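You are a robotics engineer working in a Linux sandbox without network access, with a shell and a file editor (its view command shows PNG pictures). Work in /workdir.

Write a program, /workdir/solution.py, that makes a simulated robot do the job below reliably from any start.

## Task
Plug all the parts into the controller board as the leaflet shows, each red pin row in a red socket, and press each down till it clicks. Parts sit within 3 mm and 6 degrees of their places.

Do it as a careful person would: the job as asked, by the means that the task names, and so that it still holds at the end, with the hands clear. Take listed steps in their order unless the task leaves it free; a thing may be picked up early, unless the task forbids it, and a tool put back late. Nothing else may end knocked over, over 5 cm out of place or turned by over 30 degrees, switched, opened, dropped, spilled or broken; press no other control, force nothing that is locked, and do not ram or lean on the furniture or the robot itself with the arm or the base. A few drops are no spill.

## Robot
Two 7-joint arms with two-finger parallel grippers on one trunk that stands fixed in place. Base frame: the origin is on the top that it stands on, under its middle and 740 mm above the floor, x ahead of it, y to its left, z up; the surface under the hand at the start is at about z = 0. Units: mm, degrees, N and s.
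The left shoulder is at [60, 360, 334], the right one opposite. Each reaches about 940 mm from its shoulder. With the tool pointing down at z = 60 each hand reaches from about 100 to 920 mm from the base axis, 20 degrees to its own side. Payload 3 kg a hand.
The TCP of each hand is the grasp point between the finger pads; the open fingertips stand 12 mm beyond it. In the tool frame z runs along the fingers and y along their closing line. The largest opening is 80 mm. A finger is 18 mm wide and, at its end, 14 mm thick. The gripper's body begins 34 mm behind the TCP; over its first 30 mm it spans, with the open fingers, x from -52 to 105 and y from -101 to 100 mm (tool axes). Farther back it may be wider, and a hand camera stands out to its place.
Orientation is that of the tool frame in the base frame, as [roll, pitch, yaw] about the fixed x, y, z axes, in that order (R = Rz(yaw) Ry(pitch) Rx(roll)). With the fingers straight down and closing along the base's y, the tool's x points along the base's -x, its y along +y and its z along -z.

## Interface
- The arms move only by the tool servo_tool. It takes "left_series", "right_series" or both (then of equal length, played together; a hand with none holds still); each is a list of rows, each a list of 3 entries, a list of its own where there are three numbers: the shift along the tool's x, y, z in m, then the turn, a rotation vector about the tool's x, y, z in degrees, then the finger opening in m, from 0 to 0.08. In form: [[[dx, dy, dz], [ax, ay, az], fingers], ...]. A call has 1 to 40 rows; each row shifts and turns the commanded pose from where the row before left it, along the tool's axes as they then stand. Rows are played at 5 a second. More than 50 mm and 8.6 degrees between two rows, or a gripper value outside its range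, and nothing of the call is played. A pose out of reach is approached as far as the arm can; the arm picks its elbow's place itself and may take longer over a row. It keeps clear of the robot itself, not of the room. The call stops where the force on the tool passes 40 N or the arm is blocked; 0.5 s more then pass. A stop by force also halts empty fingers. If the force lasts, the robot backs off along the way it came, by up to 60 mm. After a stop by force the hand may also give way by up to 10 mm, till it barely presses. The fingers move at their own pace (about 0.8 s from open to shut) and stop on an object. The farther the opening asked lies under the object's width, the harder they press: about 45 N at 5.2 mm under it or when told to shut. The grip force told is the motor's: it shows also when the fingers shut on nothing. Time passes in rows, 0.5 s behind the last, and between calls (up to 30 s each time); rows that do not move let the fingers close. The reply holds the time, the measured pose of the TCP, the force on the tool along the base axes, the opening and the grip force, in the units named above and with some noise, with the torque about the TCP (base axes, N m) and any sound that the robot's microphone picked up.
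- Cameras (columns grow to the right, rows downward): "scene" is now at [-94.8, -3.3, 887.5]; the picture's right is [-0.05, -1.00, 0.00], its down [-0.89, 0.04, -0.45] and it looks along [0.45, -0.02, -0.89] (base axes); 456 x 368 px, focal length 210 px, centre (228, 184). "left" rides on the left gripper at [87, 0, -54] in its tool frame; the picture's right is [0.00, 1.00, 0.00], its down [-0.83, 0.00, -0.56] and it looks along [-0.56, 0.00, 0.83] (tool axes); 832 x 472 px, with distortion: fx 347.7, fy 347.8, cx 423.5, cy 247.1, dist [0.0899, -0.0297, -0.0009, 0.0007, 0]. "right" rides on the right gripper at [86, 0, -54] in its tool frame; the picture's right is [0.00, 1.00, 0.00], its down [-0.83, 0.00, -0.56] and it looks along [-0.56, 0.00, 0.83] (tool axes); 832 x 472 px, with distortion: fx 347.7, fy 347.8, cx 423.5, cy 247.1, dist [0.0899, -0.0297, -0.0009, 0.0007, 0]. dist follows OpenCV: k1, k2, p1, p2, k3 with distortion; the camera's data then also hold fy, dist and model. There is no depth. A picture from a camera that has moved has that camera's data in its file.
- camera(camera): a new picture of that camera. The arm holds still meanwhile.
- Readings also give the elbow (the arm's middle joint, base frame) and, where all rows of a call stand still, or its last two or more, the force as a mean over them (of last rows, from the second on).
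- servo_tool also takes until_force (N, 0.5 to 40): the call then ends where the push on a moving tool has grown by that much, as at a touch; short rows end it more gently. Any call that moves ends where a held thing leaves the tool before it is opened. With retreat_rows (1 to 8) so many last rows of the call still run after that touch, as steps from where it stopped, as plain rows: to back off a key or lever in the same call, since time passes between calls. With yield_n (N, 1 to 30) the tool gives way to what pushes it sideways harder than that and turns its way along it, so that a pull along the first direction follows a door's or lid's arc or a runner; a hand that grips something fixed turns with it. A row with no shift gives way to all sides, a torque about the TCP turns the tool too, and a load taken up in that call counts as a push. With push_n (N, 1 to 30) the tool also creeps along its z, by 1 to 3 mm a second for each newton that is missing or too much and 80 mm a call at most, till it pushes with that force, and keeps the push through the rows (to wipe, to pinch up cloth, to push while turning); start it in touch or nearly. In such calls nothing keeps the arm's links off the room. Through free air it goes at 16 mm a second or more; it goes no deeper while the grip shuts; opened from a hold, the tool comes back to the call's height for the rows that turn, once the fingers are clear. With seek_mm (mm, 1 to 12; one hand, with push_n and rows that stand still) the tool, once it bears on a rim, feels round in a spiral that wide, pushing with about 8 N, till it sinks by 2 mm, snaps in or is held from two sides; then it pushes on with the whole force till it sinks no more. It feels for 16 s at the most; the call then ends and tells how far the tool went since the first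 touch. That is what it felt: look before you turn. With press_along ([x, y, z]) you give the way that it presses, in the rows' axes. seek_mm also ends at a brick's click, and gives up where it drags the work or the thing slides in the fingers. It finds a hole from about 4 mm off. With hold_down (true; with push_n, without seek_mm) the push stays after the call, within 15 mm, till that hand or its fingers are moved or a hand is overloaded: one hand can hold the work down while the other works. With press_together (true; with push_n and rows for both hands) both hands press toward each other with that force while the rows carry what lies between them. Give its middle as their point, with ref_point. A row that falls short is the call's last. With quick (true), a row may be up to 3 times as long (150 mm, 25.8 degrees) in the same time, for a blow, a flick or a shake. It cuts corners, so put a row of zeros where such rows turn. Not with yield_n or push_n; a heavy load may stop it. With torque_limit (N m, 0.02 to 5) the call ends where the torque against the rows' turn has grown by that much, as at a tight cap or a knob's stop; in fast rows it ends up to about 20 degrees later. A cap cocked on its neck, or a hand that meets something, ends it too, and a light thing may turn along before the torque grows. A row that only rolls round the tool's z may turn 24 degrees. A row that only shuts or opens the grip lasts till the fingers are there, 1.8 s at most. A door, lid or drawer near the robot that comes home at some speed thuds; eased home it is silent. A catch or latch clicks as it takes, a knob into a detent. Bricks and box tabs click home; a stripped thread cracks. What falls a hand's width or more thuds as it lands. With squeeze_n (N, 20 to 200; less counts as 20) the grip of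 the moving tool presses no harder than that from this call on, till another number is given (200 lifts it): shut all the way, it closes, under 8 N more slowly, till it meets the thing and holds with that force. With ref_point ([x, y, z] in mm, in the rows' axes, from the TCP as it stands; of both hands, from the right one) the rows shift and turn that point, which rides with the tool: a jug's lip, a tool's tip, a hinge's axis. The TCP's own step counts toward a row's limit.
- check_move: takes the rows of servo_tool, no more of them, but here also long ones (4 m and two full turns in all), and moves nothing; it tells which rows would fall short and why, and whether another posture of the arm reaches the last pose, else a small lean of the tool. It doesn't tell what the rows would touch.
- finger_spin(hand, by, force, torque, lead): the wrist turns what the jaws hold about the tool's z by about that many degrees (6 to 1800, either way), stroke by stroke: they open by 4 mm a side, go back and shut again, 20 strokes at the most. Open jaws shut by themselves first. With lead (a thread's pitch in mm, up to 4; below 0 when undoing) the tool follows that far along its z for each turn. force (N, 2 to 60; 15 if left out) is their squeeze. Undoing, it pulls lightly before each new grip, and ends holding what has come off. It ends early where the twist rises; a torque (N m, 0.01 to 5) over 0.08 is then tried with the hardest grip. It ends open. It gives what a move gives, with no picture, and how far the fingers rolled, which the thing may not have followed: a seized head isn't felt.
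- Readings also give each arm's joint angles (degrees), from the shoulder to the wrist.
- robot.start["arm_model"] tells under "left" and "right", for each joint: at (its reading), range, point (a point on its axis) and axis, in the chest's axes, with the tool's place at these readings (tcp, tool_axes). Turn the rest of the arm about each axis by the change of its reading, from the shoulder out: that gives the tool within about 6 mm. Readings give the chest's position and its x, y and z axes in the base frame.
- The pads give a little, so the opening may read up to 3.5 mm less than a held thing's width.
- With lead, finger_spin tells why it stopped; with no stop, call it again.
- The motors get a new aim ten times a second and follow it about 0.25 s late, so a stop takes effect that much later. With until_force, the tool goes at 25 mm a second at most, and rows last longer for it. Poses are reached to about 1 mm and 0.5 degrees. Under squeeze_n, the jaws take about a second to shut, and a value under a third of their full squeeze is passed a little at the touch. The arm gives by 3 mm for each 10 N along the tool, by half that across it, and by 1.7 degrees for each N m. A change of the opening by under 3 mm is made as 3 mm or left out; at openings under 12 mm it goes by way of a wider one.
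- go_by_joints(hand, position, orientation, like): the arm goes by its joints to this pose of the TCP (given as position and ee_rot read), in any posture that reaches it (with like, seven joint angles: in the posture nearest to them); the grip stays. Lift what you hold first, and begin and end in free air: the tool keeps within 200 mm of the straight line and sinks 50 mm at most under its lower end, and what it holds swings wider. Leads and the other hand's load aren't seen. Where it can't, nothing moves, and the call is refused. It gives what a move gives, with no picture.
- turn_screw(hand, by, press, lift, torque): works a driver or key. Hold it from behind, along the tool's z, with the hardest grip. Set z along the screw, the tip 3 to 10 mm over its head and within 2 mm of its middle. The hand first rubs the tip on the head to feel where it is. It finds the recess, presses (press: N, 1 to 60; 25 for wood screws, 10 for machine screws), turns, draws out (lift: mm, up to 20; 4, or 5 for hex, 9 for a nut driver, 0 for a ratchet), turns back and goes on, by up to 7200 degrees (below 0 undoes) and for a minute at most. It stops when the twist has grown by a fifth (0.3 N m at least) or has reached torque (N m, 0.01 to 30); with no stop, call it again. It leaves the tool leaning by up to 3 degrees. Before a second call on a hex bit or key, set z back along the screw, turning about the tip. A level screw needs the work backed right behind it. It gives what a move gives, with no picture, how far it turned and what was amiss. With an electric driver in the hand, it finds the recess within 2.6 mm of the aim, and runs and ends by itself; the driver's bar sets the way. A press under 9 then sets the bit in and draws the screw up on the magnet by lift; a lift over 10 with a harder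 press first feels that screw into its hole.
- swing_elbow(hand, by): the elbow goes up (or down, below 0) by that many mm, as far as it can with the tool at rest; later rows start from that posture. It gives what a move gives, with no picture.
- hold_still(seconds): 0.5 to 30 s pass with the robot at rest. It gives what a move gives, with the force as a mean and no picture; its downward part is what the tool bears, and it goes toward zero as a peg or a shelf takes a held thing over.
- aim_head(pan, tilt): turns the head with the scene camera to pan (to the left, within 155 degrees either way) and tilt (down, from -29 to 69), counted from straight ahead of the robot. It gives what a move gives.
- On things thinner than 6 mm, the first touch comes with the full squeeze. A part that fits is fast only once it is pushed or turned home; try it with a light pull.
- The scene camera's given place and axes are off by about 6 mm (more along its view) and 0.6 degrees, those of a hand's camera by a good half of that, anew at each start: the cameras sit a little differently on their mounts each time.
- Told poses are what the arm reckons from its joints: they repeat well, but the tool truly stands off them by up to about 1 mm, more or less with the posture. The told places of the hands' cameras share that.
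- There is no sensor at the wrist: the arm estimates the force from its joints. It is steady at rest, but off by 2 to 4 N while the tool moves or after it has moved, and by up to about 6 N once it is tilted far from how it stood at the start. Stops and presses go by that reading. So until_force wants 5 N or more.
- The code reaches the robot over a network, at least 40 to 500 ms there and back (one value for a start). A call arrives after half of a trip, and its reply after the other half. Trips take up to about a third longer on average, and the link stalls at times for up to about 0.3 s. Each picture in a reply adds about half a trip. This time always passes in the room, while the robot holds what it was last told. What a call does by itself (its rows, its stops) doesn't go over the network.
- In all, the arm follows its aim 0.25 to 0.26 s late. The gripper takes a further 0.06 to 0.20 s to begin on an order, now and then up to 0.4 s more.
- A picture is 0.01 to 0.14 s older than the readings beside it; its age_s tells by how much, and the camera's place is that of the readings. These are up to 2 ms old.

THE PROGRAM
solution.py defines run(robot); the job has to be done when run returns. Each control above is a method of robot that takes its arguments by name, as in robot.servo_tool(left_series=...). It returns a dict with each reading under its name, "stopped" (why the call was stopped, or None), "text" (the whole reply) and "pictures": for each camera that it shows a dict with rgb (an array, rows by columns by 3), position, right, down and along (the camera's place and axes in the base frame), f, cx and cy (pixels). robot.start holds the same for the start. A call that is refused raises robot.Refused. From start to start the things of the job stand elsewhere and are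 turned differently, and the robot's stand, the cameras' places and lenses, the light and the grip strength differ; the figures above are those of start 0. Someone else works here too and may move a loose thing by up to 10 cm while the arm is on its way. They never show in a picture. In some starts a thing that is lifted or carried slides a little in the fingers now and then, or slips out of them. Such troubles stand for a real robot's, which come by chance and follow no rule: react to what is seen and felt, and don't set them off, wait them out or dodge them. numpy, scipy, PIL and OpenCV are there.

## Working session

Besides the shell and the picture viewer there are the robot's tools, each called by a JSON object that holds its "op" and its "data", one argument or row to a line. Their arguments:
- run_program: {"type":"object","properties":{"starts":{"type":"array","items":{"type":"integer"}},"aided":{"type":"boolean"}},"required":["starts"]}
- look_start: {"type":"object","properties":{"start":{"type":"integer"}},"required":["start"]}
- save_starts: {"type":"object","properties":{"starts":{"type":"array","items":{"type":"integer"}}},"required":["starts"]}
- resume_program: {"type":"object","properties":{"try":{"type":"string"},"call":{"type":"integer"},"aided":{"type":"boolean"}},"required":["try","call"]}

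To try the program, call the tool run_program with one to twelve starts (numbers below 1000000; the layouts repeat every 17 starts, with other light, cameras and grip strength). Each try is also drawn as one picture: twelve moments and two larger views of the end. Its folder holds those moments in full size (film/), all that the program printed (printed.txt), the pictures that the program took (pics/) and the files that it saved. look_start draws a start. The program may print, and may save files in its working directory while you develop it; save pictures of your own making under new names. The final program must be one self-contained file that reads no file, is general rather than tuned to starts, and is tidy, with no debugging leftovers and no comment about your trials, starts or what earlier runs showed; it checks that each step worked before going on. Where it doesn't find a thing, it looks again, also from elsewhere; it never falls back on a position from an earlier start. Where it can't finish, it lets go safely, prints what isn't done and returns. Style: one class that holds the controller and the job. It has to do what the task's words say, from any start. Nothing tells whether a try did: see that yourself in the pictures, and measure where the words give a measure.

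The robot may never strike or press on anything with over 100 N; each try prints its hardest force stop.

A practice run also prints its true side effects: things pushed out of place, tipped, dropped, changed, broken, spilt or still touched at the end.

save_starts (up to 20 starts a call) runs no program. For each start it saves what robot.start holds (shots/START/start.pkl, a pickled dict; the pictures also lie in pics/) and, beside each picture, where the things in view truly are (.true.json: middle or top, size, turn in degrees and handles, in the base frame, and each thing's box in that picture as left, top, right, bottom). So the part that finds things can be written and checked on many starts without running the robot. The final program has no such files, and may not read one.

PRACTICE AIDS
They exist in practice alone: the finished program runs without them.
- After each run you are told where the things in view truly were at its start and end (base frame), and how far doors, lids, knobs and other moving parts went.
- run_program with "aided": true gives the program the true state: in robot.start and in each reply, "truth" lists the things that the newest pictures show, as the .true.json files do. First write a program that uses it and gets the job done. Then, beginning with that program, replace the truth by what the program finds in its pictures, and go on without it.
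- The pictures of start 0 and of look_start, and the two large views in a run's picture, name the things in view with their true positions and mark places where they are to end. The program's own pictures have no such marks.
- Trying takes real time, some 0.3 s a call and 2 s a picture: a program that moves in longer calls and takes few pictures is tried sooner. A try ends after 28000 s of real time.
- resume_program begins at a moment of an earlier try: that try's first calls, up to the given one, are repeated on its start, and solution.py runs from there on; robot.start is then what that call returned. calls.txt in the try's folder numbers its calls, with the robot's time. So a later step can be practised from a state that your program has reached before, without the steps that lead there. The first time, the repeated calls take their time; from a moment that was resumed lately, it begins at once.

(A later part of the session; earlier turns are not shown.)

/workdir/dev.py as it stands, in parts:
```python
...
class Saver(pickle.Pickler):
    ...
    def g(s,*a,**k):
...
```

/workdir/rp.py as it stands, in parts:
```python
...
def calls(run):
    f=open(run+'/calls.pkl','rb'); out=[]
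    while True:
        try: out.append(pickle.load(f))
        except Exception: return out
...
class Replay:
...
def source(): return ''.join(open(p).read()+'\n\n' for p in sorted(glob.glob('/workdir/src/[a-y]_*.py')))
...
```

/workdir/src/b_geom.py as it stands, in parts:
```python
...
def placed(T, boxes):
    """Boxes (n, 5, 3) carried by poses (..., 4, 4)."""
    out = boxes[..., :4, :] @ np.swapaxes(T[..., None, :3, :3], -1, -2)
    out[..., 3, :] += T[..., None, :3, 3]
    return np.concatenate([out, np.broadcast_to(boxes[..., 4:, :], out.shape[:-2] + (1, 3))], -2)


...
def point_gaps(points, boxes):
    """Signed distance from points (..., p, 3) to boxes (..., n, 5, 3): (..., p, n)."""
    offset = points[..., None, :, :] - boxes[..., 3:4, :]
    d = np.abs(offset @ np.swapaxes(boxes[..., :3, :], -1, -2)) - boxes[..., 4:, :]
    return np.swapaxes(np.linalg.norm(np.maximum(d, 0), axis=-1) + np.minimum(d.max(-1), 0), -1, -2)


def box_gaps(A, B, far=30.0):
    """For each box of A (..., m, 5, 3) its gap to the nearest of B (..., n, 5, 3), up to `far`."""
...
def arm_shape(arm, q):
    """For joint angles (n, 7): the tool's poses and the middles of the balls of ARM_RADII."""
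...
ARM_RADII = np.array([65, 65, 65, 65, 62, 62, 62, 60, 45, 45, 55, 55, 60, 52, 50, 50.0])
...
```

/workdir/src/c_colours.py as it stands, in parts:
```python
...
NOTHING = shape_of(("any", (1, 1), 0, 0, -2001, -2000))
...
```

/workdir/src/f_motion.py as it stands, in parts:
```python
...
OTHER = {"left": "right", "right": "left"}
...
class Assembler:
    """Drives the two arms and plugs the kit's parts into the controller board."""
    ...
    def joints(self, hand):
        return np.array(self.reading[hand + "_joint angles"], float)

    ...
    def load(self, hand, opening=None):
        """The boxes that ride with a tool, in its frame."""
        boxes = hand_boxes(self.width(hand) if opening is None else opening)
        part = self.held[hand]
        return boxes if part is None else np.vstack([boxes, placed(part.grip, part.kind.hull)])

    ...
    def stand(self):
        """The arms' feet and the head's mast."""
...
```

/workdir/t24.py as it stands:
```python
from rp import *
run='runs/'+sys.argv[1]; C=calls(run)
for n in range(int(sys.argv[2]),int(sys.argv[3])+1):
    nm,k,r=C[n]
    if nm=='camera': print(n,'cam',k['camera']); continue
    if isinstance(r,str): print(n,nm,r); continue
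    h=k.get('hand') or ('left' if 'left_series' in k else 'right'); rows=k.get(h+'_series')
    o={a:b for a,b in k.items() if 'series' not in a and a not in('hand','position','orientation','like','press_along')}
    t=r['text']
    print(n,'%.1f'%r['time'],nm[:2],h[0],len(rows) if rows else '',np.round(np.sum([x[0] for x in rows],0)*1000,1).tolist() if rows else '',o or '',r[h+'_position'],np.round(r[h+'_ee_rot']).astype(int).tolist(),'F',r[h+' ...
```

View /tmp/a.png

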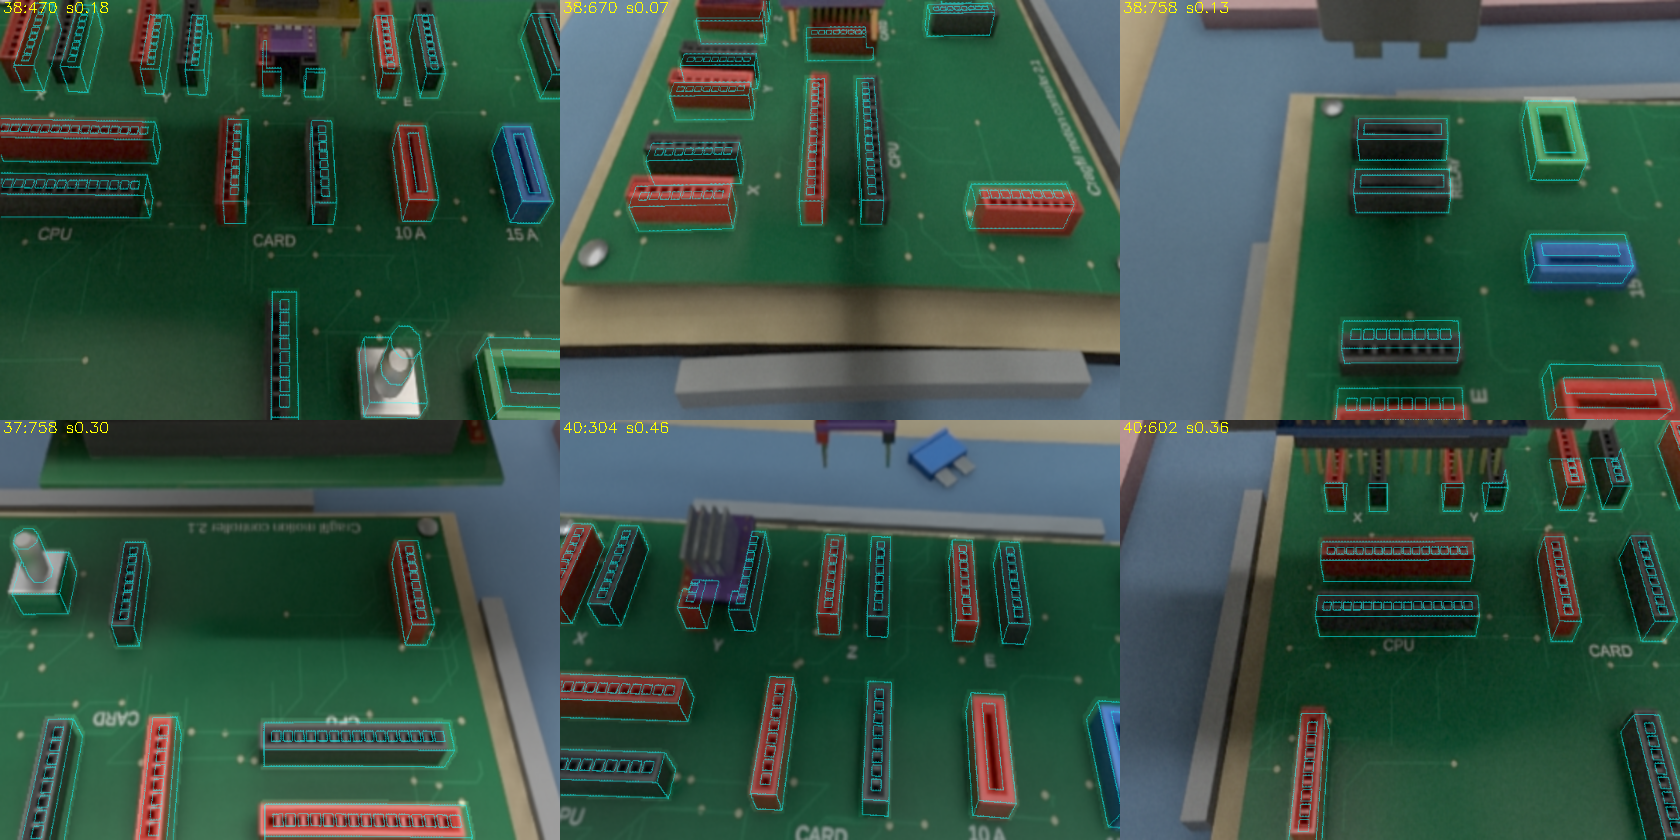

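```bash
cd /workdir && awk '$1>=345 && $1<=472' runs/014_start38/dbg.txt | sed 's/the force on the tool changed by as much as was asked; the c/F/; s/  */ /g' | cut -c1-150; grep -i -A25 "truly\|side eff" runs/014_start38/printed.txt | head; ls runs/014_start38
```

```text
 345 593.2 measure 1 d [0.1, -0.1, -0.2] 0.3 deg e11.5 sh0.48 m0.2 sp0.3 seen1.01 lead815
 345 593.2 board <[331.2, 141.2, 1.3] z[0.02, -0.0, 1.0] y-90> -89.85
 350 599.9 ! servo_tool F 
 351 617.1 press 20 {'seek_mm': 1.5} False from [0.3, -0.2, 4.8] to [-0.7, -0.3, 0.6]
 352 619.2 ! servo_tool None heard: snap
 352 619.2 press 30 {} True from [-0.7, -0.3, 0.6] to [-1.1, -0.3, -6.4]
 356 624.5 measure 1 d [0.0, 1.0, -0.1] 0.8 deg e14.5 sh0.45 m0.0 sp0.0 seen0.97 lead237
 356 624.5 sits stepper driver [view] -> True (0.4)
 356 624.5 FIT 3 stepper driver
 361 632.1 inspect stepper driver <[376.0, 186.5, 36.4] z[-0.3, -0.09, 0.95] y-88> lead269 True (1)
 361 632.1 choose_grip stepper driver right [y12/22 a1 tip[-1, 0, 9] sk0 c0.8] (1)
 367 643.2 measure 1 d [-1.7, -0.2, 0.0] 2.8 deg e26.7 sh0.49 m0.3 sp0.0 seen1.04 lead668
 376 653.6 reach None dz 0.0
 377 654.9 grasp right w 11.0 24.1 F [4.1, 0.3, 1.3] short [-0.0, 0.8, 0.4]
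 381 659.0 measure 1 d [0.2, 0.8, -2.1] 10.6 deg e27.7 sh0.48 m0.7 sp0.4 seen0.96 lead1055
 384 662.0 measure 1 d [-0.5, -0.4, -0.2] 0.5 deg e20.6 sh0.40 m-1.6 sp0.3 seen1.01 lead1199
 384 662.0 examine SETBACK it cannot be made out in the fingers
 384 662.0 line_up SETBACK it cannot be made out in the fingers
 384 662.0 plug_in SETBACK it cannot be made out in the fingers
 384 662.0 fit SETBACK it cannot be made out in the fingers
 387 670.1 ! servo_tool F 
 389 673.6 put_down right -> None (0.1)
 389 673.6 empty_hands -> None (0.1)
 389 673.6 FIT 3 stepper driver
 393 679.2 inspect stepper driver <[401.7, -73.0, 26.0] z[0.06, -0.03, 1.0] y-114> lead262 True (1)
 393 679.2 choose_grip stepper driver left [y12/22 a1 tip[3, 0, 9] sk0 c0.8] (1)
 398 688.5 measure 1 d [1.2, 0.1, -0.1] 2.4 deg e20.0 sh0.62 m0.7 sp0.0 seen0.54 lead310
 401 693.2 reach None dz 0.0
 402 694.2 grasp left w 11.2 24.0 F [-0.4, -1.0, 3.2] short [0.1, -0.2, -0.3]
 406 698.2 measure 1 d [-0.9, 0.0, -0.8] 3.3 deg e41.1 sh0.49 m1.3 sp0.2 seen0.97 lead688
 409 701.5 measure 1 d [0.6, 0.1, -0.0] 2.0 deg e32.2 sh0.53 m-0.0 sp0.2 seen1.03 lead1045
 409 701.5 board <[335.5, 138.9, 1.7] z[0.01, 0.0, 1.0] y-91> -90.52
 410 705.4 ! servo_tool F 
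 411 706.4 plug_in SETBACK something is in the way over its socket
 411 706.4 fit SETBACK something is in the way over its socket
 414 712.4 ! servo_tool F 
 416 715.6 put_down left -> None (0.3)
 416 715.6 empty_hands -> None (0.3)
 416 715.6 FIT 3 stepper driver
 420 719.4 inspect stepper driver <[268.8, -206.3, 11.5] z[0.95, 0.01, -0.32] y-90> lead81 True (1)
 420 719.4 choose_grip stepper driver left [x15/27 a98 tip[0, 5, -3] sk0 c0.6] (3)
 426 732.7 measure 1 d [1.1, -0.1, 0.1] 0.5 deg e14.0 sh0.55 m2.0 sp0.0 seen0.93 lead163
 435 743.1 reach None dz 0.0
 436 744.0 grasp left w 14.9 24.1 F [0.1, -0.2, 2.2] short [0.4, -0.1, 0.3]
 440 748.3 measure 1 d [0.6, 0.1, -0.2] 1.0 deg e25.5 sh0.59 m-0.2 sp0.4 seen1.11 lead293
 440 748.3 examine SETBACK it cannot be made out in the fingers
 440 748.3 fit SETBACK it cannot be made out in the fingers
 443 754.9 ! servo_tool F 
 445 758.2 put_down left -> None (0.4)
 445 758.2 empty_hands -> None (0.4)
 445 758.2 FIT 4 card reader
 451 767.1 inspect card reader <[398.2, -167.7, 11.2] z[-0.28, -0.35, 0.9] y-126> lead648 True (2)
 451 767.1 choose_grip card reader right [x26/34 a1 tip[0, 2, 2] sk4 c2.5] (1)
 455 774.9 measure 1 d [-0.5, 0.5, -0.1] 0.6 deg e40.5 sh0.61 m1.8 sp0.3 seen1.05 lead1127
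 461 782.7 ! servo_tool F 
 462 783.5 reach 0.19 dz 0.7
 463 784.4 grasp right w 25.0 24.3 F [1.4, 0.1, -0.4] short [0.4, -0.6, -0.5]
 467 788.6 measure 1 d [0.1, -0.1, -0.9] 1.8 deg e29.4 sh0.47 m0.1 sp0.2 seen1.03 lead1356
 470 793.8 measure 1 d [-0.3, 0.6, -0.3] 0.4 deg e38.8 sh0.64 m-0.1 sp0.2 seen1.05 lead1570
 470 793.8 sight_socket SETBACK the board is not where it was
 470 793.8 line_up SETBACK the board is not where it was
 470 793.8 plug_in SETBACK the board is not where it was
 470 793.8 fit SETBACK the board is not where it was
calls.pkl
calls.txt
dbg.txt
film
film.png
pics
printed.txt
snap_0028.pkl
snap_0056.pkl
snap_0091.pkl
snap_0116.pkl
snap_0128.pkl
snap_0182.pkl
snap_0239.pkl
snap_0277.pkl
snap_0312.pkl
snap_0356.pkl
snap_0389.pkl
snap_0416.pkl
snap_0445.pkl
snap_0475.pkl
snap_0502.pkl
snap_0533.pkl
snap_0569.pkl
snap_0645.pkl
snap_0686.pkl
snap_0697.pkl
snap_0721.pkl
snap_0734.pkl
snap_0764.pkl
solution.py
```

```bash
cd /workdir && export OMP_NUM_THREADS=1 OPENBLAS_NUM_THREADS=1 && cat > t34.py <<'E'
from rp import *
exec(source())
np.set_printoptions(suppress=True,linewidth=200,precision=0)
rows=[]
for run in sorted(glob.glob('runs/'+sys.argv[1]+'_*')):
    R=Replay(run); s=Assembler(R); last=R.C[0][2]
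    for n,(nm,k,r) in enumerate(R.C):
        if nm=='go_by_joints':
            h=k['hand']; s.reading=last; q0=s.joints(h); q=np.array(k['like']); P=q0+np.linspace(0,1,12)[:,None]*(q-q0); far=NOTHING.boxes
            tools,balls=arm_shape(s.arms[h],P); boxes=placed(tools,s.load(h)); own=[0,1,2,3,6,7]
            st=np.minimum(box_gaps(boxes,s.stand(),150).min(-1),(point_gaps(balls[:,8:],s.stand()).min(-1)-ARM_RADII[8:]).min(-1))
            se=(point_gaps(balls[:,own],boxes).min(-1)-ARM_RADII[own]).min(-1)
            ot,ob=arm_shape(s.arms[OTHER[h]],s.joints(OTHER[h])[None]); obx=placed(ot,s.load(OTHER[h])); sp=np.linalg.norm(balls[:,:,None]-ob[:,None],axis=-1)
            o=np.min([g.min(-1) for g in [box_gaps(boxes,obx,150),(sp-ARM_RADII).min(-1)-ARM_RADII,point_gaps(balls,obx).min(-1)-ARM_RADII,point_gaps(ob,boxes).min(-1)-ARM_RADII]],0)
            got=None if isinstance(r,str) else np.abs(np.array(r[h+'_joint angles'])-q).max()
            rows.append((run[-2:],n,h[0],isinstance(r,str),q,q0,st[-1],st.min(),se[-1],se.min(),o[-1],o.min(),tools[-1,:3,3],got,r if isinstance(r,str) else r['stopped']))
        if isinstance(r,dict) and 'left_position' in r: last=r
print(len(rows),sum(r[3] for r in rows)); seen=set()
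for r in rows:
    key=(r[0],tuple(r[4].round()))
    if (r[3] or r[4][5]<12 or r[7]<25 or r[9]<25 or r[11]<15 or r[14] or (r[13] or 0)>25) and key not in seen:
        seen.add(key); print(r[0],r[1],r[2],'REF' if r[3] else 'ok ',r[4].round().astype(int),'st%.0f/%.0f se%.0f/%.0f o%.0f/%.0f'%r[6:12],r[12].round().astype(int),'' if r[3] else '%.0f'%r[13],(r[14] or '')[3:22])
E
python3 t34.py 014 | sort -k4,4 -s | cut -c1-130 | head -120
```

```text
1188 82
35 94 l REF [ -56   17   11  163 -137  -18   10] st11/11 se101/101 o150/150 [246 381  67]  found no way there;
35 194 l REF [ -64   25   12  159 -139  -23    5] st9/9 se113/113 o150/150 [245 388  62]  found no way there;
35 334 l REF [ -58   18   13  163 -137  -18   10] st10/10 se102/102 o150/150 [246 381  65]  found no way there;
35 398 l REF [-12  61  56 122 -69  -6  30] st150/150 se185/185 o150/150 [ 411 -165  149]  found no way there;
35 401 l REF [ 51  58  33  74 -34  57  90] st16/16 se161/161 o8/8 [ 264 -353   82]  found no way there;
36 757 r REF [ 62  45  12  93 -12  43  80] st30/30 se200/200 o13/13 [264 297  65]  found no way there;
37 51 l REF [  46   14  -48  158 -139  -16  -40] st91/85 se157/157 o150/150 [292 316  68]  found no way there;
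37 362 l REF [-33  12  65 162 139 -17 -65] st24/24 se72/72 o150/150 [262 294  79]  found no way there;
38 230 r REF [ -5  16  53 155 140 -20 -95] st73/73 se154/154 o150/93 [ 262 -207   79]  found no way there;
38 268 r REF [  1  16  47 154 140 -19 -50] st54/54 se125/125 o93/28 [ 262 -207   72]  found no way there;
38 526 l REF [   3   15  -49  156 -138  -18  -40] st80/72 se160/159 o150/150 [262 497  70]  found no way there;
38 562 l REF [  12   14  -57  156 -142  -20   55] st44/44 se105/105 o150/150 [262 497  84]  found no way there;
38 677 l REF [ -40    5   48  138  105  -17 -120] st150/53 se180/180 o150/150 [558 431 233]  found no way there;
38 680 l REF [-70  14  46 155 144 -18 -80] st45/45 se113/113 o150/150 [262 497  74]  found no way there;
38 696 r REF [ 37  73  62  73 -63  68 100] st14/14 se169/167 o11/11 [248 361  91]  found no way there;
38 698 l REF [-56 -69  93 167  60  78 -75] st54/54 se104/77 o135/59 [274 349 110]  found no way there;
38 718 r REF [ 47  59  40  76 -41  56  95] st10/10 se186/186 o-2/-2 [246 360  91]  found no way there;
38 732 r REF [ 48  60  40  74 -42  58  95] st5/5 se183/183 o-5/-5 [247 361  91]  found no way there;
39 153 l REF [ 51  59  32  75 -34  56   0] st15/15 se213/193 o13/13 [ 263 -351   71]  found no way there;
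39 350 l REF [ 44  11  -1 146   9  28  35] st150/65 se192/112 o150/150 [379  52  99]  found no way there;
39 464 r REF [  44   10  -55  164 -140  -13  -95] st45/45 se125/125 o150/150 [ 263 -351   70]  found no way there;
40 80 r REF [ 41  30  14 112  76  32  90] st150/26 se211/195 o150/19 [412 202 145]  found no way there;
40 223 r REF [-31  17  66 152 141 -26 -20] st74/74 se99/99 o150/95 [ 303 -249  101]  found no way there;
40 433 l REF [-43  11  48 161 143 -14  40] st71/71 se116/116 o100/32 [272 389  69]  found no way there;
40 499 r REF [  19    9  -47  166 -142  -10 -110] st26/26 se123/123 o150/150 [ 243 -403   65]  found no way there;
40 528 r REF [  21    9  -49  166 -142  -11   25] st14/14 se68/68 o150/150 [ 243 -403   66]  found no way there;
40 560 r REF [-45   9  45 165 145 -11 -10] st26/26 se102/102 o150/150 [ 243 -403   66]  found no way there;
40 649 r REF [ 48  60  39  78 -40  56  95] st8/8 se186/186 o6/6 [242 345  70]  found no way there;
40 691 l REF [  24   12  -45  161 -140  -13   30] st38/38 se114/114 o150/150 [272 389  64]  found no way there;
35 35 l ok  [  4  15  -5 150 -78   6 -75] st126/126 se212/212 o150/150 [470 306  64] 0 
35 50 l ok  [-43   6  30 167 -23   8 -80] st82/82 se179/179 o150/150 [383 395  64] 1 
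35 78 l ok  [ 52  24   0 123 -49   5  10] st150/150 se196/196 o150/150 [ 406 -174  151] 0 
35 84 l ok  [ 41  36  22 108 -20  40 -15] st116/116 se217/217 o11/11 [ 354 -199   92] 1 
35 89 l ok  [ 25 -10 -13 170 -16  47 -15] st75/75 se126/126 o150/11 [279 332 102] 1 
35 151 l ok  [-48   6  35 167 -23   9 -80] st82/72 se173/172 o150/150 [383 395  66] 3 
35 178 l ok  [ 50  27   0 121 -68   0  30] st150/118 se189/189 o150/129 [ 406 -175  146] 4 
35 184 l ok  [ 42  36  21 108 -20  39 -15] st116/116 se217/217 o11/11 [ 354 -199   87] 0 
35 189 l ok  [ 21  -9 -15 169  -9  48 -10] st65/65 se128/128 o150/11 [284 342 102] 5 
35 397 l ok  [ 14  38  31 100 -96   2  59] st150/150 se185/170 o150/108 [ 549 -189  226] 2 
35 408 l ok  [ -14   25   47  115 -133   -6   91] st150/150 se183/183 o150/150 [530 -42 256] 2 
36 54 l ok  [ 41   1 -36 169   5  10  45] st89/89 se159/159 o150/150 [384 340  77] 3 
36 751 r ok  [ 64  23 -12 129 -40  -1  80] st150/133 se203/203 o150/150 [397 154 148] 2 
37 119 l ok  [ -1   1  13 159  15  35  20] st136/98 se204/204 o150/150 [381 276  95] 29 
37 139 l ok  [-15   4  16 169  -9   7 -35] st87/87 se201/201 o150/150 [382 338  66] 2 
37 189 r ok  [ 47  12  14 135  50   1  15] st150/150 se195/175 o53/53 [394 122 202] 1 
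37 238 r ok  [ 30  20  26 134 -45   5  35] st137/137 se202/194 o142/68 [326 151 146] 2 
37 258 r ok  [-12 -42   0 150   0  72  21] st150/113 se185/185 o150/4 [ 381 -428  377] 1 
37 445 r ok  [-19   9  13 160  -8  12 -85] st137/137 se182/182 o150/150 [ 436 -383   70] 2 
37 489 r ok  [ 39   9   8 152  -3  21 -40] st140/32 se190/190 o150/13 [339 -48  91] 2 
37 492 r ok  [ 55  46  20  94 -21  44 -95] st44/44 se168/168 o27/27 [262 294  70] 22 pped (right hand): 
38 29 l ok  [ 26  14  -5 146 -50  11 -40] st150/150 se209/187 o78/78 [492 160  98] 1 
38 35 l ok  [ 44  20 -19 145 -22   5  60] st150/150 se185/185 o41/40 [502 153  71] 1 
38 80 l ok  [-26  54  58 139 -52 -10 -45] st150/133 se188/188 o150/150 [411 -72 143] 1 
38 86 l ok  [-35  54  70 141 -50  -2 -43] st150/150 se197/189 o150/150 [411 -72 203] 0 
38 122 l ok  [-13  13   2 155  17   6 -30] st150/150 se202/202 o8/8 [464 463  66] 2 
38 129 r ok  [ 30  29  24 110 -10  35 -31] st150/150 se194/194 o105/8 [448 164 159] 1 
38 283 l ok  [-25  14  11 157  10   0 -25] st148/148 se196/196 o150/150 [461 463  65] 2 
38 337 r ok  [  47   31   10  112    1   41 -125] st150/100 se174/156 o144/14 [380 151  99] 1 
38 453 r ok  [ 46  11 -11 152 132   9 -55] st133/113 se185/185 o150/150 [ 382 -188   70] 1 
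38 540 l ok  [  10   12  -32  155 -141  -22   30] st50/50 se127/127 o150/150 [303 379  83] 4 
38 558 l ok  [ -37   24   33  149 -134  -22   40] st106/50 se134/113 o150/150 [342 217  95] 4 
38 561 l ok  [ -10   -4  -15  150 -142   11   27] st150/103 se195/136 o150/150 [466 515 177] 1 
38 679 l ok  [-37  -9  30 148  94   2 -84] st149/53 se208/194 o150/150 [522 505 255] 0 
38 688 l ok  [  16    2   22  167  143  -25 -145] st14/14 se96/96 o150/150 [234 346 111] 2 
38 690 l ok  [  24    3   12  165  146  -26 -145] st13/13 se91/91 o150/150 [236 345 111] 7 
38 693 l ok  [   3  -20    9  158   73   23 -145] st102/13 se216/95 o150/150 [491 275 258] 2 
39 62 l ok  [ 51  14   9 130  48   9  40] st150/150 se190/168 o41/41 [ 401 -142  202] 2 
39 219 r ok  [  63   69   22   48  -22   66 -145] st12/12 se177/177 o21/19 [294 397  80] 1 
39 224 r ok  [ 33  -5  -3 164  -9  26 -25] st116/11 se200/161 o150/22 [ 349 -192  111] 1 
39 337 l ok  [-50  14  53 157 140 -19 -95] st71/71 se128/128 o150/150 [297 399  78] 5 
39 355 l ok  [-54  14  57 158 140 -19 -95] st68/64 se122/48 o150/150 [294 397  79] 1 
39 416 r ok  [ 41  25   2 134 -12   7  45] st150/100 se206/206 o150/150 [457  26  73] 1 
39 431 r ok  [ 11   1  -5 169   1  10  50] st88/88 se201/201 o150/150 [ 383 -329   76] 3 
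39 474 r ok  [-19   1  41 156   4  29  25] st150/150 se216/192 o150/150 [ 413 -214  113] 26 
39 503 l ok  [  7   3 -12 168   5   8 -10] st91/91 se200/187 o150/150 [384 397  70] 1 
39 513 l ok  [  3   3 -10 169  -2   8  85] st89/89 se183/182 o150/150 [383 398  70] 1 
39 533 l ok  [  9   3 -15 168   5   9  35] st91/91 se191/186 o150/150 [384 397  71] 4 
39 662 r ok  [ 57  37  18 105 -18  40  -5] st15/15 se212/210 o32/32 [246 261  92] 0 
39 682 r ok  [ 54  18   8 133  -9  32 -20] st102/17 se204/204 o150/20 [294  90  99] 1 
40 36 l ok  [ 51  19 -16 152  10  -5  15] st150/150 se187/187 o150/150 [458 125  70] 1 
40 65 r ok  [ 66  63  11  58 -15  70 -20] st17/17 se195/195 o20/16 [298 344  67] 1 
40 84 r ok  [ 55  59  10  70 -46  54 -26] st149/29 se194/191 o88/6 [479 281  57] 1 
40 85 r ok  [ 57  56  23  77 -24  53  -5] st17/17 se212/194 o14/14 [272 345  70] 0 
40 90 r ok  [ 22   7  11 113 -12  62  -5] st150/17 se211/211 o150/14 [555 -65 308] 1 
40 238 r ok  [ 56  55  24  78 -25  53  -5] st18/18 se212/212 o15/15 [272 339  66] 1 
40 250 r ok  [ 57  56  23  77 -24  52  -5] st17/17 se212/212 o15/12 [272 345  66] 0 
40 255 r ok  [ 22   7  11 113 -12  62  -6] st150/18 se211/211 o150/17 [556 -65 308] 1 
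40 282 r ok  [   2   48   52  125  -57    0 -190] st139/77 se194/194 o150/69 [330 204 146] 2 
40 393 r ok  [ 35  33  17 110  68  41 -75] st150/24 se169/169 o150/22 [412 199 142] 1 
40 477 r ok  [ 15   7 -16 151   4  40 -55] st150/150 se175/152 o8/8 [ 428 -368   93] 6 
40 479 l ok  [ 49  13  14 128  -5  40  67] st122/69 se171/169 o50/8 [ 303 -128  173] 0 
40 484 r ok  [-20   8  17 162 -33  12 -80] st103/103 se182/181 o150/150 [ 412 -346   64] 1 
40 513 r ok  [-16   8  13 162 -33  12 -80] st103/103 se182/181 o150/150 [ 413 -349   65] 1 
40 609 r ok  [ 38 -10  -7 146  27  -3  59] st150/89 se199/199 o150/150 [ 561 -112  353] 0 
40 610 r ok  [ 48  60  39  78 -40  56  50] st12/12 se195/195 o5/5 [242 345  70] 1 
40 615 r ok  [ 18   9  19 114 -20  64  50] st150/12 se186/186 o150/8 [541 -60 286] 0 
40 624 r ok  [ 47  60  39  79 -40  56  50] st14/14 se196/186 o8/8 [243 345  70] 0 
40 638 r ok  [ 41  27  17 124 -68  19  45] st133/11 se216/194 o149/3 [343 158  98] 1 
40 648 r ok  [ 29  14  14 118 -32   9  73] st150/91 se214/214 o143/140 [548 128 313] 1 
40 775 l ok  [ 48  63  41  73 -43  60 -40] st5/5 se201/201 o-1/-1 [ 243 -359   77] 1 
```

```bash
cd /workdir && cat > lg.sh <<'E'
#!/bin/bash
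# lg.sh RUN a b
awk -v a=$2 -v b=$3 '$1>=a && $1<=b' runs/$1/dbg.txt | sed 's/the force on the tool changed by as much as was asked; the c/F/; s/  */ /g; s/stepper driver/drv/; s/servo_tool/st/' | cut -c1-170
E
chmod +x lg.sh; ./lg.sh 014_start37 700 735; python3 t24.py 014_start37 719 729 | cut -c1-170;  ./lg.sh 014_start37 488 496; python3 t24.py 014_start37 490 494 | cut -c1-190; grep -h -A1 "choose_grip" runs/014_*/dbg.txt | grep measure | awk '{print $10,$11,$12,$13,$14}' | sed 's/sh//' | sort -k3 -n | head -3; cat runs/014_*/dbg.txt | grep -B1 -E "reach|been moved" | grep measure | grep -o "e[-0-9.]* sh[-0-9.]*" | sort -t h -k2 -n | head -12 | tr '\n' ';'
```

```text
 701 1199.7 put_down right -> None (0.4)
 701 1199.7 empty_hands -> None (0.4)
 701 1199.7 FIT 6 display
 707 1208.4 inspect display <[246.0, 161.2, 19.3] z[0.01, -0.0, 1.0] y-90> lead275 True (5)
 707 1208.4 choose_grip display right [x66/74 a2 tip[0, 1, 8] sk0 c0.9] (1)
 712 1222.2 measure 1 d [1.7, -1.6, -0.9] 0.5 deg e94.0 sh0.42 m2.1 sp0.0 seen1.11 lead559
 721 1233.3 reach None dz 0.0
 722 1234.7 grasp right w 62.9 28.9 F [-0.9, 3.4, -0.9] short [0.2, 2.2, 0.7]
 723 1236.3 ! st F 
 726 1240.8 ! st the held thing left the tool; the commanded pose is now the 
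 728 1246.5 pick_up SETBACK it slips out of the fingers
 728 1246.5 fit SETBACK it slips out of the fingers
 734 1254.7 take_stock [view view] -> None (3.5)
 734 1254.7 forget display [248.5, 166.1, 113.9] -> None (3.7)
 734 1254.7 empty_hands -> None (3.7)
 734 1254.7 FIT 6 display
719 1231.3 se r 2 [0.2, 0.5, 0.3]  [248.6, 160.1, 39.1] [180, -2, -1] F [-1.7, -1.9, 0.1] w 74.5  
720 1232.3 se r 2 [0.2, 0.5, 0.3]  [249.9, 159.1, 38.0] [180, -2, 0] F [-1.8, -1.5, -0.2] w 74.5  
721 1233.3 se r 2 [-1.0, -0.5, -0.9]  [249.1, 158.9, 39.2] [180, -2, 0] F [-1.9, -1.9, -0.4] w 74.5  
722 1234.7 se r 1 [0, 0, 0]  [248.6, 161.8, 39.5] [-180, -2, 0] F [-0.9, 3.4, -0.9] w 62.9  
723 1236.3 se r 7 [0.3, -2.4, -10.1] {'until_force': 10} [248.6, 161.8, 39.6] [180, -2, 0] F [-1.0, 1.5, -0.6] w 62.9 stopped in row 5 (right hand): the force on the tool
724 1238.5 se r 8 [0.1, 0.0, -3.5]  [248.6, 161.7, 39.7] [-180, -2, 0] F [0.7, 8.6, -11.4] w 62.9  
725 1239.3 se r 1 [-0.1, 0.1, 3.4]  [248.7, 161.7, 40.1] [-180, -2, 0] F [-0.6, 4.5, -0.4] w 62.9  
726 1240.8 se r 7 [0.3, -0.1, -9.8] {'until_force': 10} [248.7, 175.5, 56.2] [-178, -2, 0] F [-0.1, 29.8, 10.8] w 24.5 stopped in row 5 (right hand): the held thing left 
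727 1245.1 se r 16 [0.0, 13.6, -3.9]  [248.6, 166.2, 63.8] [-180, -2, 0] F [-1.2, -2.1, -1.1] w 0.0  
728 1246.5 se r 4 [1.6, -0.4, -50.0]  [248.3, 166.0, 113.9] [-180, -2, 0] F [-0.9, -1.7, -0.9] w 0.0  
729 1247.7 se r 1 [0, 0, 0]  [248.5, 166.1, 113.9] [-180, -2, 0] F [-1.0, -1.8, -0.9] w 40.1  
 488 777.8 measure 1 d [-0.5, 0.0, -0.3] 1.3 deg e45.0 sh0.63 m1.7 sp0.1 seen1.08 lead1852
 491 781.8 measure 1 d [0.0, 0.3, 0.1] 0.4 deg e38.5 sh0.58 m-0.5 sp0.2 seen1.08 lead2176
 491 781.8 examine SETBACK it cannot be made out in the fingers
 491 781.8 line_up SETBACK it cannot be made out in the fingers
 491 781.8 plug_in SETBACK it cannot be made out in the fingers
 491 781.8 fit SETBACK it cannot be made out in the fingers
 492 785.5 ! go_by_joints the held thing left the tool; the commanded pose is now the 
 496 792.9 ! st F 
490 781.8 se r 1 [0, 0, 0]  [338.7, -48.2, 90.7] [179, -1, -90] F [-1.1, -1.5, 0.7] w 23.0  
491 cam right
492 785.5 go r    [308.9, 179.1, 79.6] [178, 0, -32] F [-1.8, -0.5, -1.4] w 0.0 stopped (right hand): the held thing left the tool; the comm 
493 786.3 go l    [382.1, 428.4, 376.7] [180, 0, -163] F [-1.2, 0.1, 0.3] w 20.9  
494 787.9 go r    [262.3, 294.6, 70.9] [180, 0, 0] F [0.1, -1.2, 0.0] w 0.0  
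deg e-4.7 -0.63 m-3.0 sp0.0
deg e-0.6 -0.17 m-3.0 sp0.0
deg e8.4 0.22 m1.2 sp0.1
e-4.7 sh-0.63;e-0.6 sh-0.17;e8.4 sh0.22;e18.7 sh0.24;e32.9 sh0.27;e9.4 sh0.28;e18.9 sh0.34;e10.4 sh0.36;e16.1 sh0.36;e12.2 sh0.38;e17.6 sh0.39;e18.6 sh0.39;
```

```bash
cd /workdir && ./lg.sh 014_start37 494 595 | cut -c1-140; echo; ./lg.sh 014_start35 425 505 | cut -c1-140; cat vp.py
```

```text
 496 792.9 ! st F 
 498 796.7 put_down right -> None (0.4)
 498 796.7 empty_hands -> None (0.4)
 498 796.7 FIT 4 card reader
 508 809.0 take_stock [view view] -> None (5.1)
 508 809.0 forget card reader [260.8, 293.6, -1.2] -> None (5.2)
 508 809.0 inspect card reader <[260.8, 293.6, -1.5] z[0.01, -0.02, 1.0] y-0> lead1852 False (7)
 514 822.1 find_kit [view view] -> True (3.2)
 521 836.2 calibrate left -> [view view view] (4.5)
 532 854.4 calibrate right -> [view view view] (4.3)
 536 860.5 get_bearings -> [view view view view view view] (15.9)
 536 860.5 take_stock [view view view view view view] -> None (11.2)
 542 881.3 find_kit [view view] -> True (2.9)
 549 895.9 calibrate left -> [view view view] (5.4)
 560 915.4 calibrate right -> [view view view] (5.4)
 564 922.3 get_bearings -> [view view view view view view] (18.6)
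 564 922.3 take_stock [view view view view view view] -> None (11.1)
 570 944.1 find_kit [view view] -> True (4.0)
 577 959.5 calibrate left -> [view view view] (5.2)
 588 978.7 calibrate right -> [view view view] (5.3)
 592 985.4 get_bearings -> [view view view view view view] (19.7)
 592 985.4 take_stock [view view view view view view] -> None (14.1)
 592 985.4 locate SETBACK it is nowhere to be seen
 592 985.4 fit SETBACK it is nowhere to be seen
 592 985.4 empty_hands -> None (0.0)
 592 985.4 FIT 5 processor

 431 707.4 calibrate left -> [view view view] (4.4)
 442 725.9 calibrate right -> [view view view] (4.7)
 446 733.0 get_bearings -> [view view view view view view] (16.3)
 446 733.0 take_stock [view view view view view view] -> None (11.4)
 452 754.2 find_kit [view view] -> True (3.1)
 459 768.1 calibrate left -> [view view view] (4.1)
 470 785.8 calibrate right -> [view view view] (4.6)
 474 792.6 get_bearings -> [view view view view view view] (16.0)
 474 792.6 take_stock [view view view view view view] -> None (13.0)
 480 815.8 find_kit [view view] -> True (3.0)
 487 829.5 calibrate left -> [view view view] (4.4)
 498 847.8 calibrate right -> [view view view] (4.5)
 502 854.6 get_bearings -> [view view view view view view] (16.3)
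 502 854.6 take_stock [view view view view view view] -> None (11.4)
 502 854.6 locate SETBACK it is nowhere to be seen
 502 854.6 fit SETBACK it is nowhere to be seen
 502 854.6 empty_hands -> None (0.0)
 502 854.6 FIT 4 card reader
from rp import *
run='runs/'+sys.argv[1]; C=calls(run); ims=[]
for n in map(int,sys.argv[2:]):
    while C[n][0]!='camera': n+=1
    im=cv2.imread(picfile(run,n,C[n][1]['camera']))[::-1,::-1].copy(); im=((im/255.)**.75*255).astype(np.uint8); cv2.putText(im,str(n),(5,20),0,.7,(0,255,255),2); ims.append(im[:,66:-66])
cv2.imwrite('/tmp/a.png',mont(ims,min(2,len(ims))))
```

```bash
cd /workdir && export OMP_NUM_THREADS=1 && python3 vp.py 014_start37 570 574 589 591 && cp /tmp/a.png /tmp/b.png && ./lg.sh 014_start35 395 425 | cut -c1-130 | tail -22; python3 vp.py 014_start35 479 484 488 490
```

```text
 395 642.6 measure 1 d [0.2, -1.0, 0.1] 4.0 deg e29.9 sh0.49 m0.6 sp0.4 seen1.11 lead238
 395 642.6 choose_meeting left [x26/40 a2 tip[0, -7, 2] sk0 c1.2] (2)
 398 648.5 REFUSED go_by_joints it found no way there; nothing moved
 399 648.5 REFUSED go_by_joints it found no way there; nothing moved
 400 648.5 REFUSED go_by_joints it found no way there; nothing moved
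 400 648.5 travel left [-12.2, 60.9, 55.9, 121.7, -69.4, -5.8, 30.0] -> False (0.2)
 400 648.5 hand_over SETBACK the hands do not meet
 400 648.5 fit SETBACK the hands do not meet
 401 648.5 REFUSED go_by_joints it found no way there; nothing moved
 402 648.5 REFUSED go_by_joints it found no way there; nothing moved
 403 648.5 REFUSED go_by_joints it found no way there; nothing moved
 403 648.5 travel left [50.9, 58.5, 33.3, 74.4, -34.0, 56.9, 90.0] -> False (0.1)
 405 659.5 ! st F 
 406 660.5 ! st None heard: thud
 407 662.9 put_down left -> None (0.4)
 407 662.9 empty_hands -> None (0.4)
 407 662.9 FIT 4 card reader
 418 679.8 take_stock [view view] -> None (5.3)
 418 679.8 forget card reader [558.2, -201.3, 135.0] -> None (5.5)
 418 679.8 inspect card reader <[558.1, -201.1, 134.8] z[0.24, -0.69, 0.68] y27> lead238 False (7)
 424 693.3 find_kit [view view] -> True (3.3)
```

View /tmp/b.png

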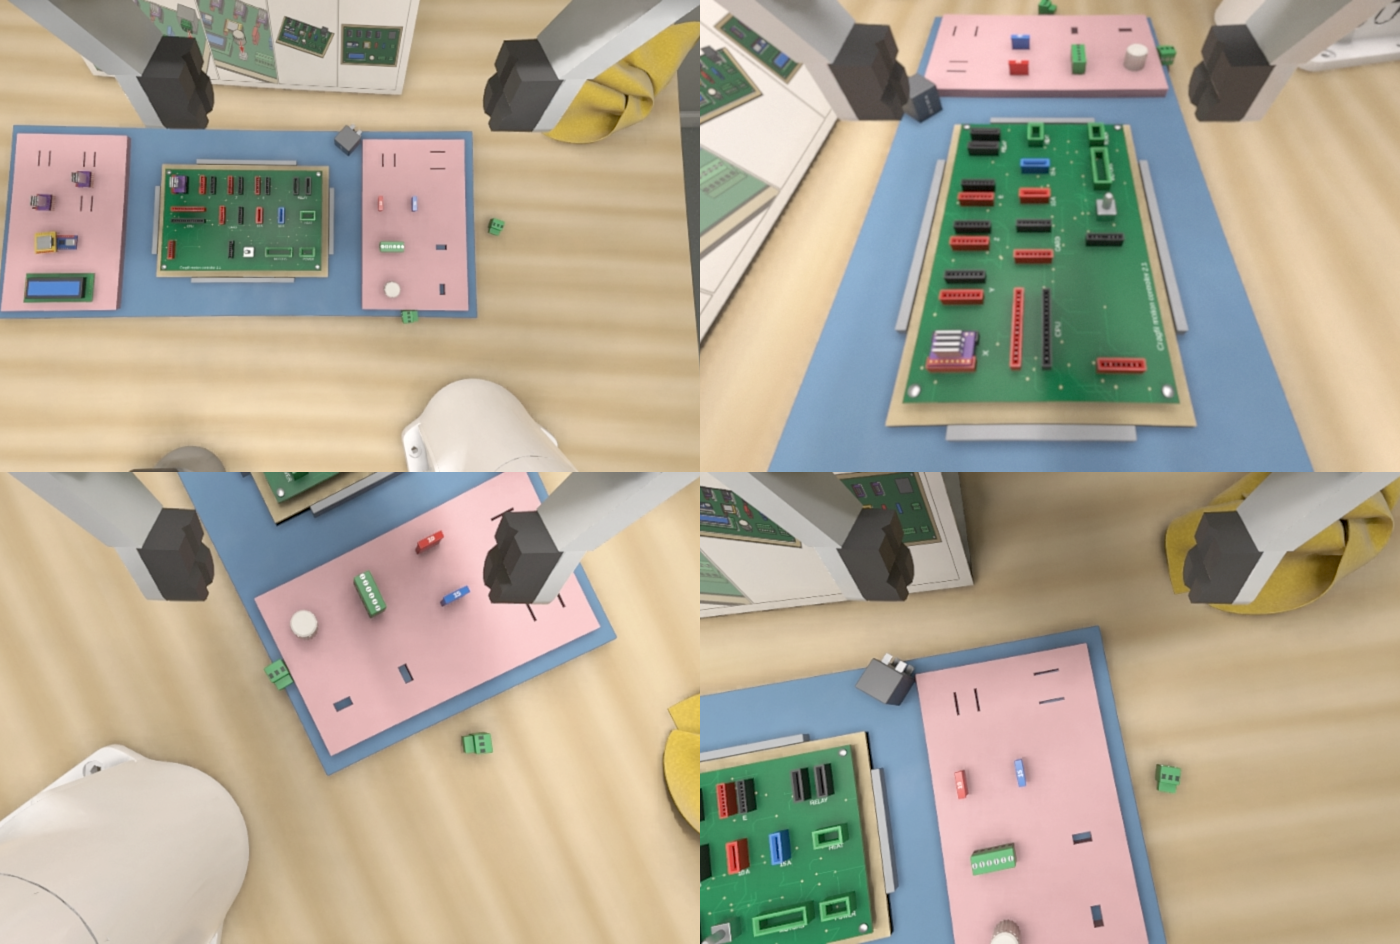

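```bash
cd /workdir && for r in 35 36 37 38 39 40; do echo "$r picks $(grep -c ' grasp ' runs/014_start$r/dbg.txt) left: $(grep 'left the tool' runs/014_start$r/dbg.txt | awk '{print $1}' | tr '\n' ' ') thud: $(grep thud runs/014_start$r/dbg.txt | awk '{print $1}' | tr '\n' ' ') moved: $(grep -E 'pick_up SETBACK it has been moved' runs/014_start$r/dbg.txt | awk '{print $1}' | tr '\n' ' ')"; done; cat runs/014_*/dbg.txt | grep "fit SETBACK" | cut -d' ' -f5- | sed 's/.*SETBACK//' | sort | uniq -c; python3 - <<'E'
from rp import *
import collections,re
c=collections.Counter()
for run in glob.glob('runs/014_*'):
    for nm,k,r in calls(run):
        if isinstance(r,dict):
            for l in r.get('text','').split('\n'):
                if not re.match(r'(left|right)_|chest|head|time|stops so',l): c[re.sub(r'[-\d.]+','#',l).replace('left','H').replace('right','H')[:150]]+=1
for k,v in c.most_common(): print(v,k)
E
```

```text
35 picks 15 left:  thud: 406  moved: 
36 picks 21 left:  thud:  moved: 191 479 
37 picks 18 left: 492 726  thud:  moved: 
38 picks 24 left: 53 531  thud: 531 568  moved: 
39 picks 21 left:  thud:  moved: 36 
40 picks 22 left:  thud:  moved: 
     79  it cannot be made out in the fingers
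      3  it has been moved
      5  it is nowhere to be seen
      1  it slips out of the fingers
      1  something is in the way over its socket
      6  the arm finds no way to it
      1  the arm finds no way to its socket
     13  the board is not where it was
      1  the fingers do not get hold of it
      2  the hands do not meet
      1  the other hand cannot take it over
2483 H joints allow a turn about the tool's z of: [#, #]
877 taken
146 stopped in row # (H hand): the force on the tool changed by as much as was asked; the commanded pose now lies on the row's line, as far along as the t
8 the H tool went since the first touch: [#, #, #]
8 heard: snap
5 stopped in row # (H hand): it sank and bears again, or is held from two sides; the commanded pose is now the measured one
3 stopped in row # (H hand): the held thing H the tool; the commanded pose is now the measured one
3 heard: thud
1 stopped in row # (H hand): the arm was blocked (arm near the other arm); the commanded pose is now the measured one
1 H hand out of reach, approached as far as the arm can: row # (row #: the arm would meet the other arm; short by # mm and # degrees)
1 stopped (H hand): the held thing H the tool; the commanded pose is now the measured one
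```

```bash
cd /workdir && ./lg.sh 014_start38 32 60 | cut -c1-150; python3 t24.py 014_start38 50 55 | cut -c1-180; ./lg.sh 014_start38 505 535 | cut -c1-150; python3 t24.py 014_start38 529 532 | cut -c1-180; ./lg.sh 014_start36 183 196 | cut -c1-150;  ./lg.sh 014_start36 470 484 | cut -c1-150
```

```text
 33 81.7 inspect drv <[516.3, 154.9, 9.2] z[-0.94, -0.22, -0.27] y12> lead237 True (1)
 33 81.7 choose_grip drv left [y20/32 a91 tip[-1, 0, -1] sk1 c1.1] (3)
 37 89.2 measure 1 d [-0.2, -0.0, 0.2] 0.6 deg e27.0 sh0.61 m0.9 sp0.0 seen1.06 lead471
 46 99.6 reach None dz 0.0
 47 100.8 grasp left w 20.0 24.1 F [-2.3, 0.7, -2.3] short [-0.3, 0.4, -0.3]
 51 104.8 measure 1 d [-1.6, 0.1, -0.8] 2.8 deg e30.7 sh0.48 m-1.0 sp0.3 seen1.12 lead710
 51 104.8 examine SETBACK it cannot be made out in the fingers
 51 104.8 fit SETBACK it cannot be made out in the fingers
 53 109.4 ! st the held thing left the tool; the commanded pose is now the 
 54 112.2 ! st F 
 56 115.7 put_down left -> None (0.3)
 56 115.7 empty_hands -> None (0.3)
 56 115.7 FIT 0 drv
 60 121.4 inspect drv <[462.8, 404.0, 15.1] z[0.71, 0.02, -0.7] y-1> lead318 True (1)
 60 121.4 choose_grip drv left [y20/32 a118 tip[-4, 0, 0] sk0 c0.8] (3)
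50 104.8 se l 1 [0, 0, 0]  [513.2, 154.6, 81.7] [-179, 15, -168] F [0.5, 0.0, -1.7] w 19.6  
51 cam left
52 108.0 go l    [381.7, 342.2, 89.8] [180, 0, -135] F [-0.2, -2.2, 0.6] w 19.6  
53 109.4 se l 9 [0.0, 0.0, 44.0] {'until_force': 9} [381.5, 342.6, 65.9] [180, 0, -135] F [-1.0, 0.5, 2.6] w 0.0 stopped in row 5 (left hand): the held thing left the tool;  
54 112.2 se l 33 [-0.3, -0.0, 65.9] {'until_force': 6} [381.4, 342.5, 47.5] [-180, 0, -135] F [-0.7, 0.7, 4.4] w 0.0 stopped in row 11 (left hand): the force on the tool changed 
55 113.3 se l 1 [0, 0, 0]  [381.4, 342.6, 47.4] [-180, 0, -135] F [-0.7, 0.8, 2.5] w 32.0  
 506 845.2 inspect card reader <[261.5, -97.1, 25.5] z[0.0, 0.0, 1.0] y-90> lead675 True (1)
 506 845.2 choose_grip card reader left [x26/35 a1 tip[0, 1, 2] sk0 c1.0] (1)
 511 854.9 measure 1 d [0.2, -0.1, 0.0] 0.2 deg e29.1 sh0.52 m1.4 sp0.0 seen1.02 lead1100
 517 862.4 reach None dz 0.0
 518 863.3 grasp left w 25.0 23.9 F [-1.0, -0.2, 1.4] short [0.3, 0.3, 0.0]
 522 867.4 measure 1 d [0.3, 0.4, 0.1] 0.5 deg e45.7 sh0.54 m-0.2 sp0.2 seen1.08 lead1316
 525 870.8 measure 1 d [0.0, 0.2, 0.2] 0.8 deg e44.5 sh0.64 m0.2 sp0.2 seen1.06 lead1527
 525 870.8 sight_socket SETBACK the board is not where it was
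 525 870.8 line_up SETBACK the board is not where it was
 525 870.8 plug_in SETBACK the board is not where it was
 525 870.8 fit SETBACK the board is not where it was
 526 870.8 REFUSED go_by_joints it found no way there; nothing moved
 528 873.8 REFUSED go_by_joints it found no way there; nothing moved
 530 877.4 REFUSED go_by_joints it found no way there; nothing moved
 530 877.4 travel left [3.0, 15.5, -48.8, 156.3, -138.4, -17.6, -40.0] -> False (0.1)
 531 879.8 ! st the held thing left the tool; the commanded pose is now the heard: thud
 533 883.3 put_down left -> None (0.4)
 533 883.3 empty_hands -> None (0.4)
 533 883.3 FIT 5 processor
529 877.4 se l 15 [0.3, -0.3, -70.0] {'until_force': 12} [342.1, 153.2, 162.9] [-180, 0, 180] F [-0.3, -0.7, 0.6] w 25.0  
530 go_by_joints it found no way there; nothing moved
531 879.8 se l 40 [-0.3, 0.4, 79.5] {'until_force': 6} [342.1, 153.0, 144.0] [-180, 0, 180] F [-1.7, -2.7, 1.9] w 0.0 stopped in row 10 (left hand): the held thing left the tool; h
stops so
532 881.0 se l 1 [0, 0, 0]  [342.1, 153.0, 143.9] [-180, 0, 180] F [-1.7, -2.7, 1.8] w 34.0  
 183 320.1 put_down left -> None (0.3)
 183 320.1 empty_hands -> None (0.3)
 183 320.1 FIT 1 drv
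 187 325.8 inspect drv <[383.2, 339.6, 6.2] z[0.02, 0.0, 1.0] y-45> lead415 True (1)
 187 325.8 choose_grip drv left [x9/19 a1 tip[0, 0, 10] sk0 c0.7] (1)
 191 331.6 measure 1 d [-0.4, 0.1, 0.1] 0.1 deg e-4.7 sh-0.63 m-3.0 sp0.0 seen1.01 lead416
 191 331.6 pick_up SETBACK it has been moved
 191 331.6 fit SETBACK it has been moved
 191 331.6 empty_hands -> None (0.0)
 191 331.6 FIT 2 drv
 195 336.3 inspect drv <[293.9, 295.9, 6.1] z[0.01, 0.0, 1.0] y0> lead335 True (1)
 195 336.3 choose_grip drv right [y12/22 a0 tip[-1, 0, 9] sk0 c0.8] (1)
 472 773.4 inspect card reader <[473.4, -323.1, 10.7] z[0.94, 0.13, 0.31] y-82> lead22 True (2)
 472 773.4 choose_grip card reader left [x26/38 a95 tip[0, -5, 4] sk0 c1.2] (4)
 479 790.9 measure 1 d [0.4, 0.3, -0.1] 0.3 deg e43.1 sh0.70 m-0.2 sp0.4 seen1.13 lead7
 479 790.9 pick_up SETBACK it has been moved
 479 790.9 fit SETBACK it has been moved
 479 790.9 empty_hands -> None (0.0)
 479 790.9 FIT 5 processor
 483 797.0 inspect processor <[303.6, 168.3, 19.3] z[-0.02, 0.01, 1.0] y-90> lead1707 True (2)
 483 797.0 choose_grip processor right [x44/56 a0 tip[0, 0, 2] sk0 c0.9] (1)
```

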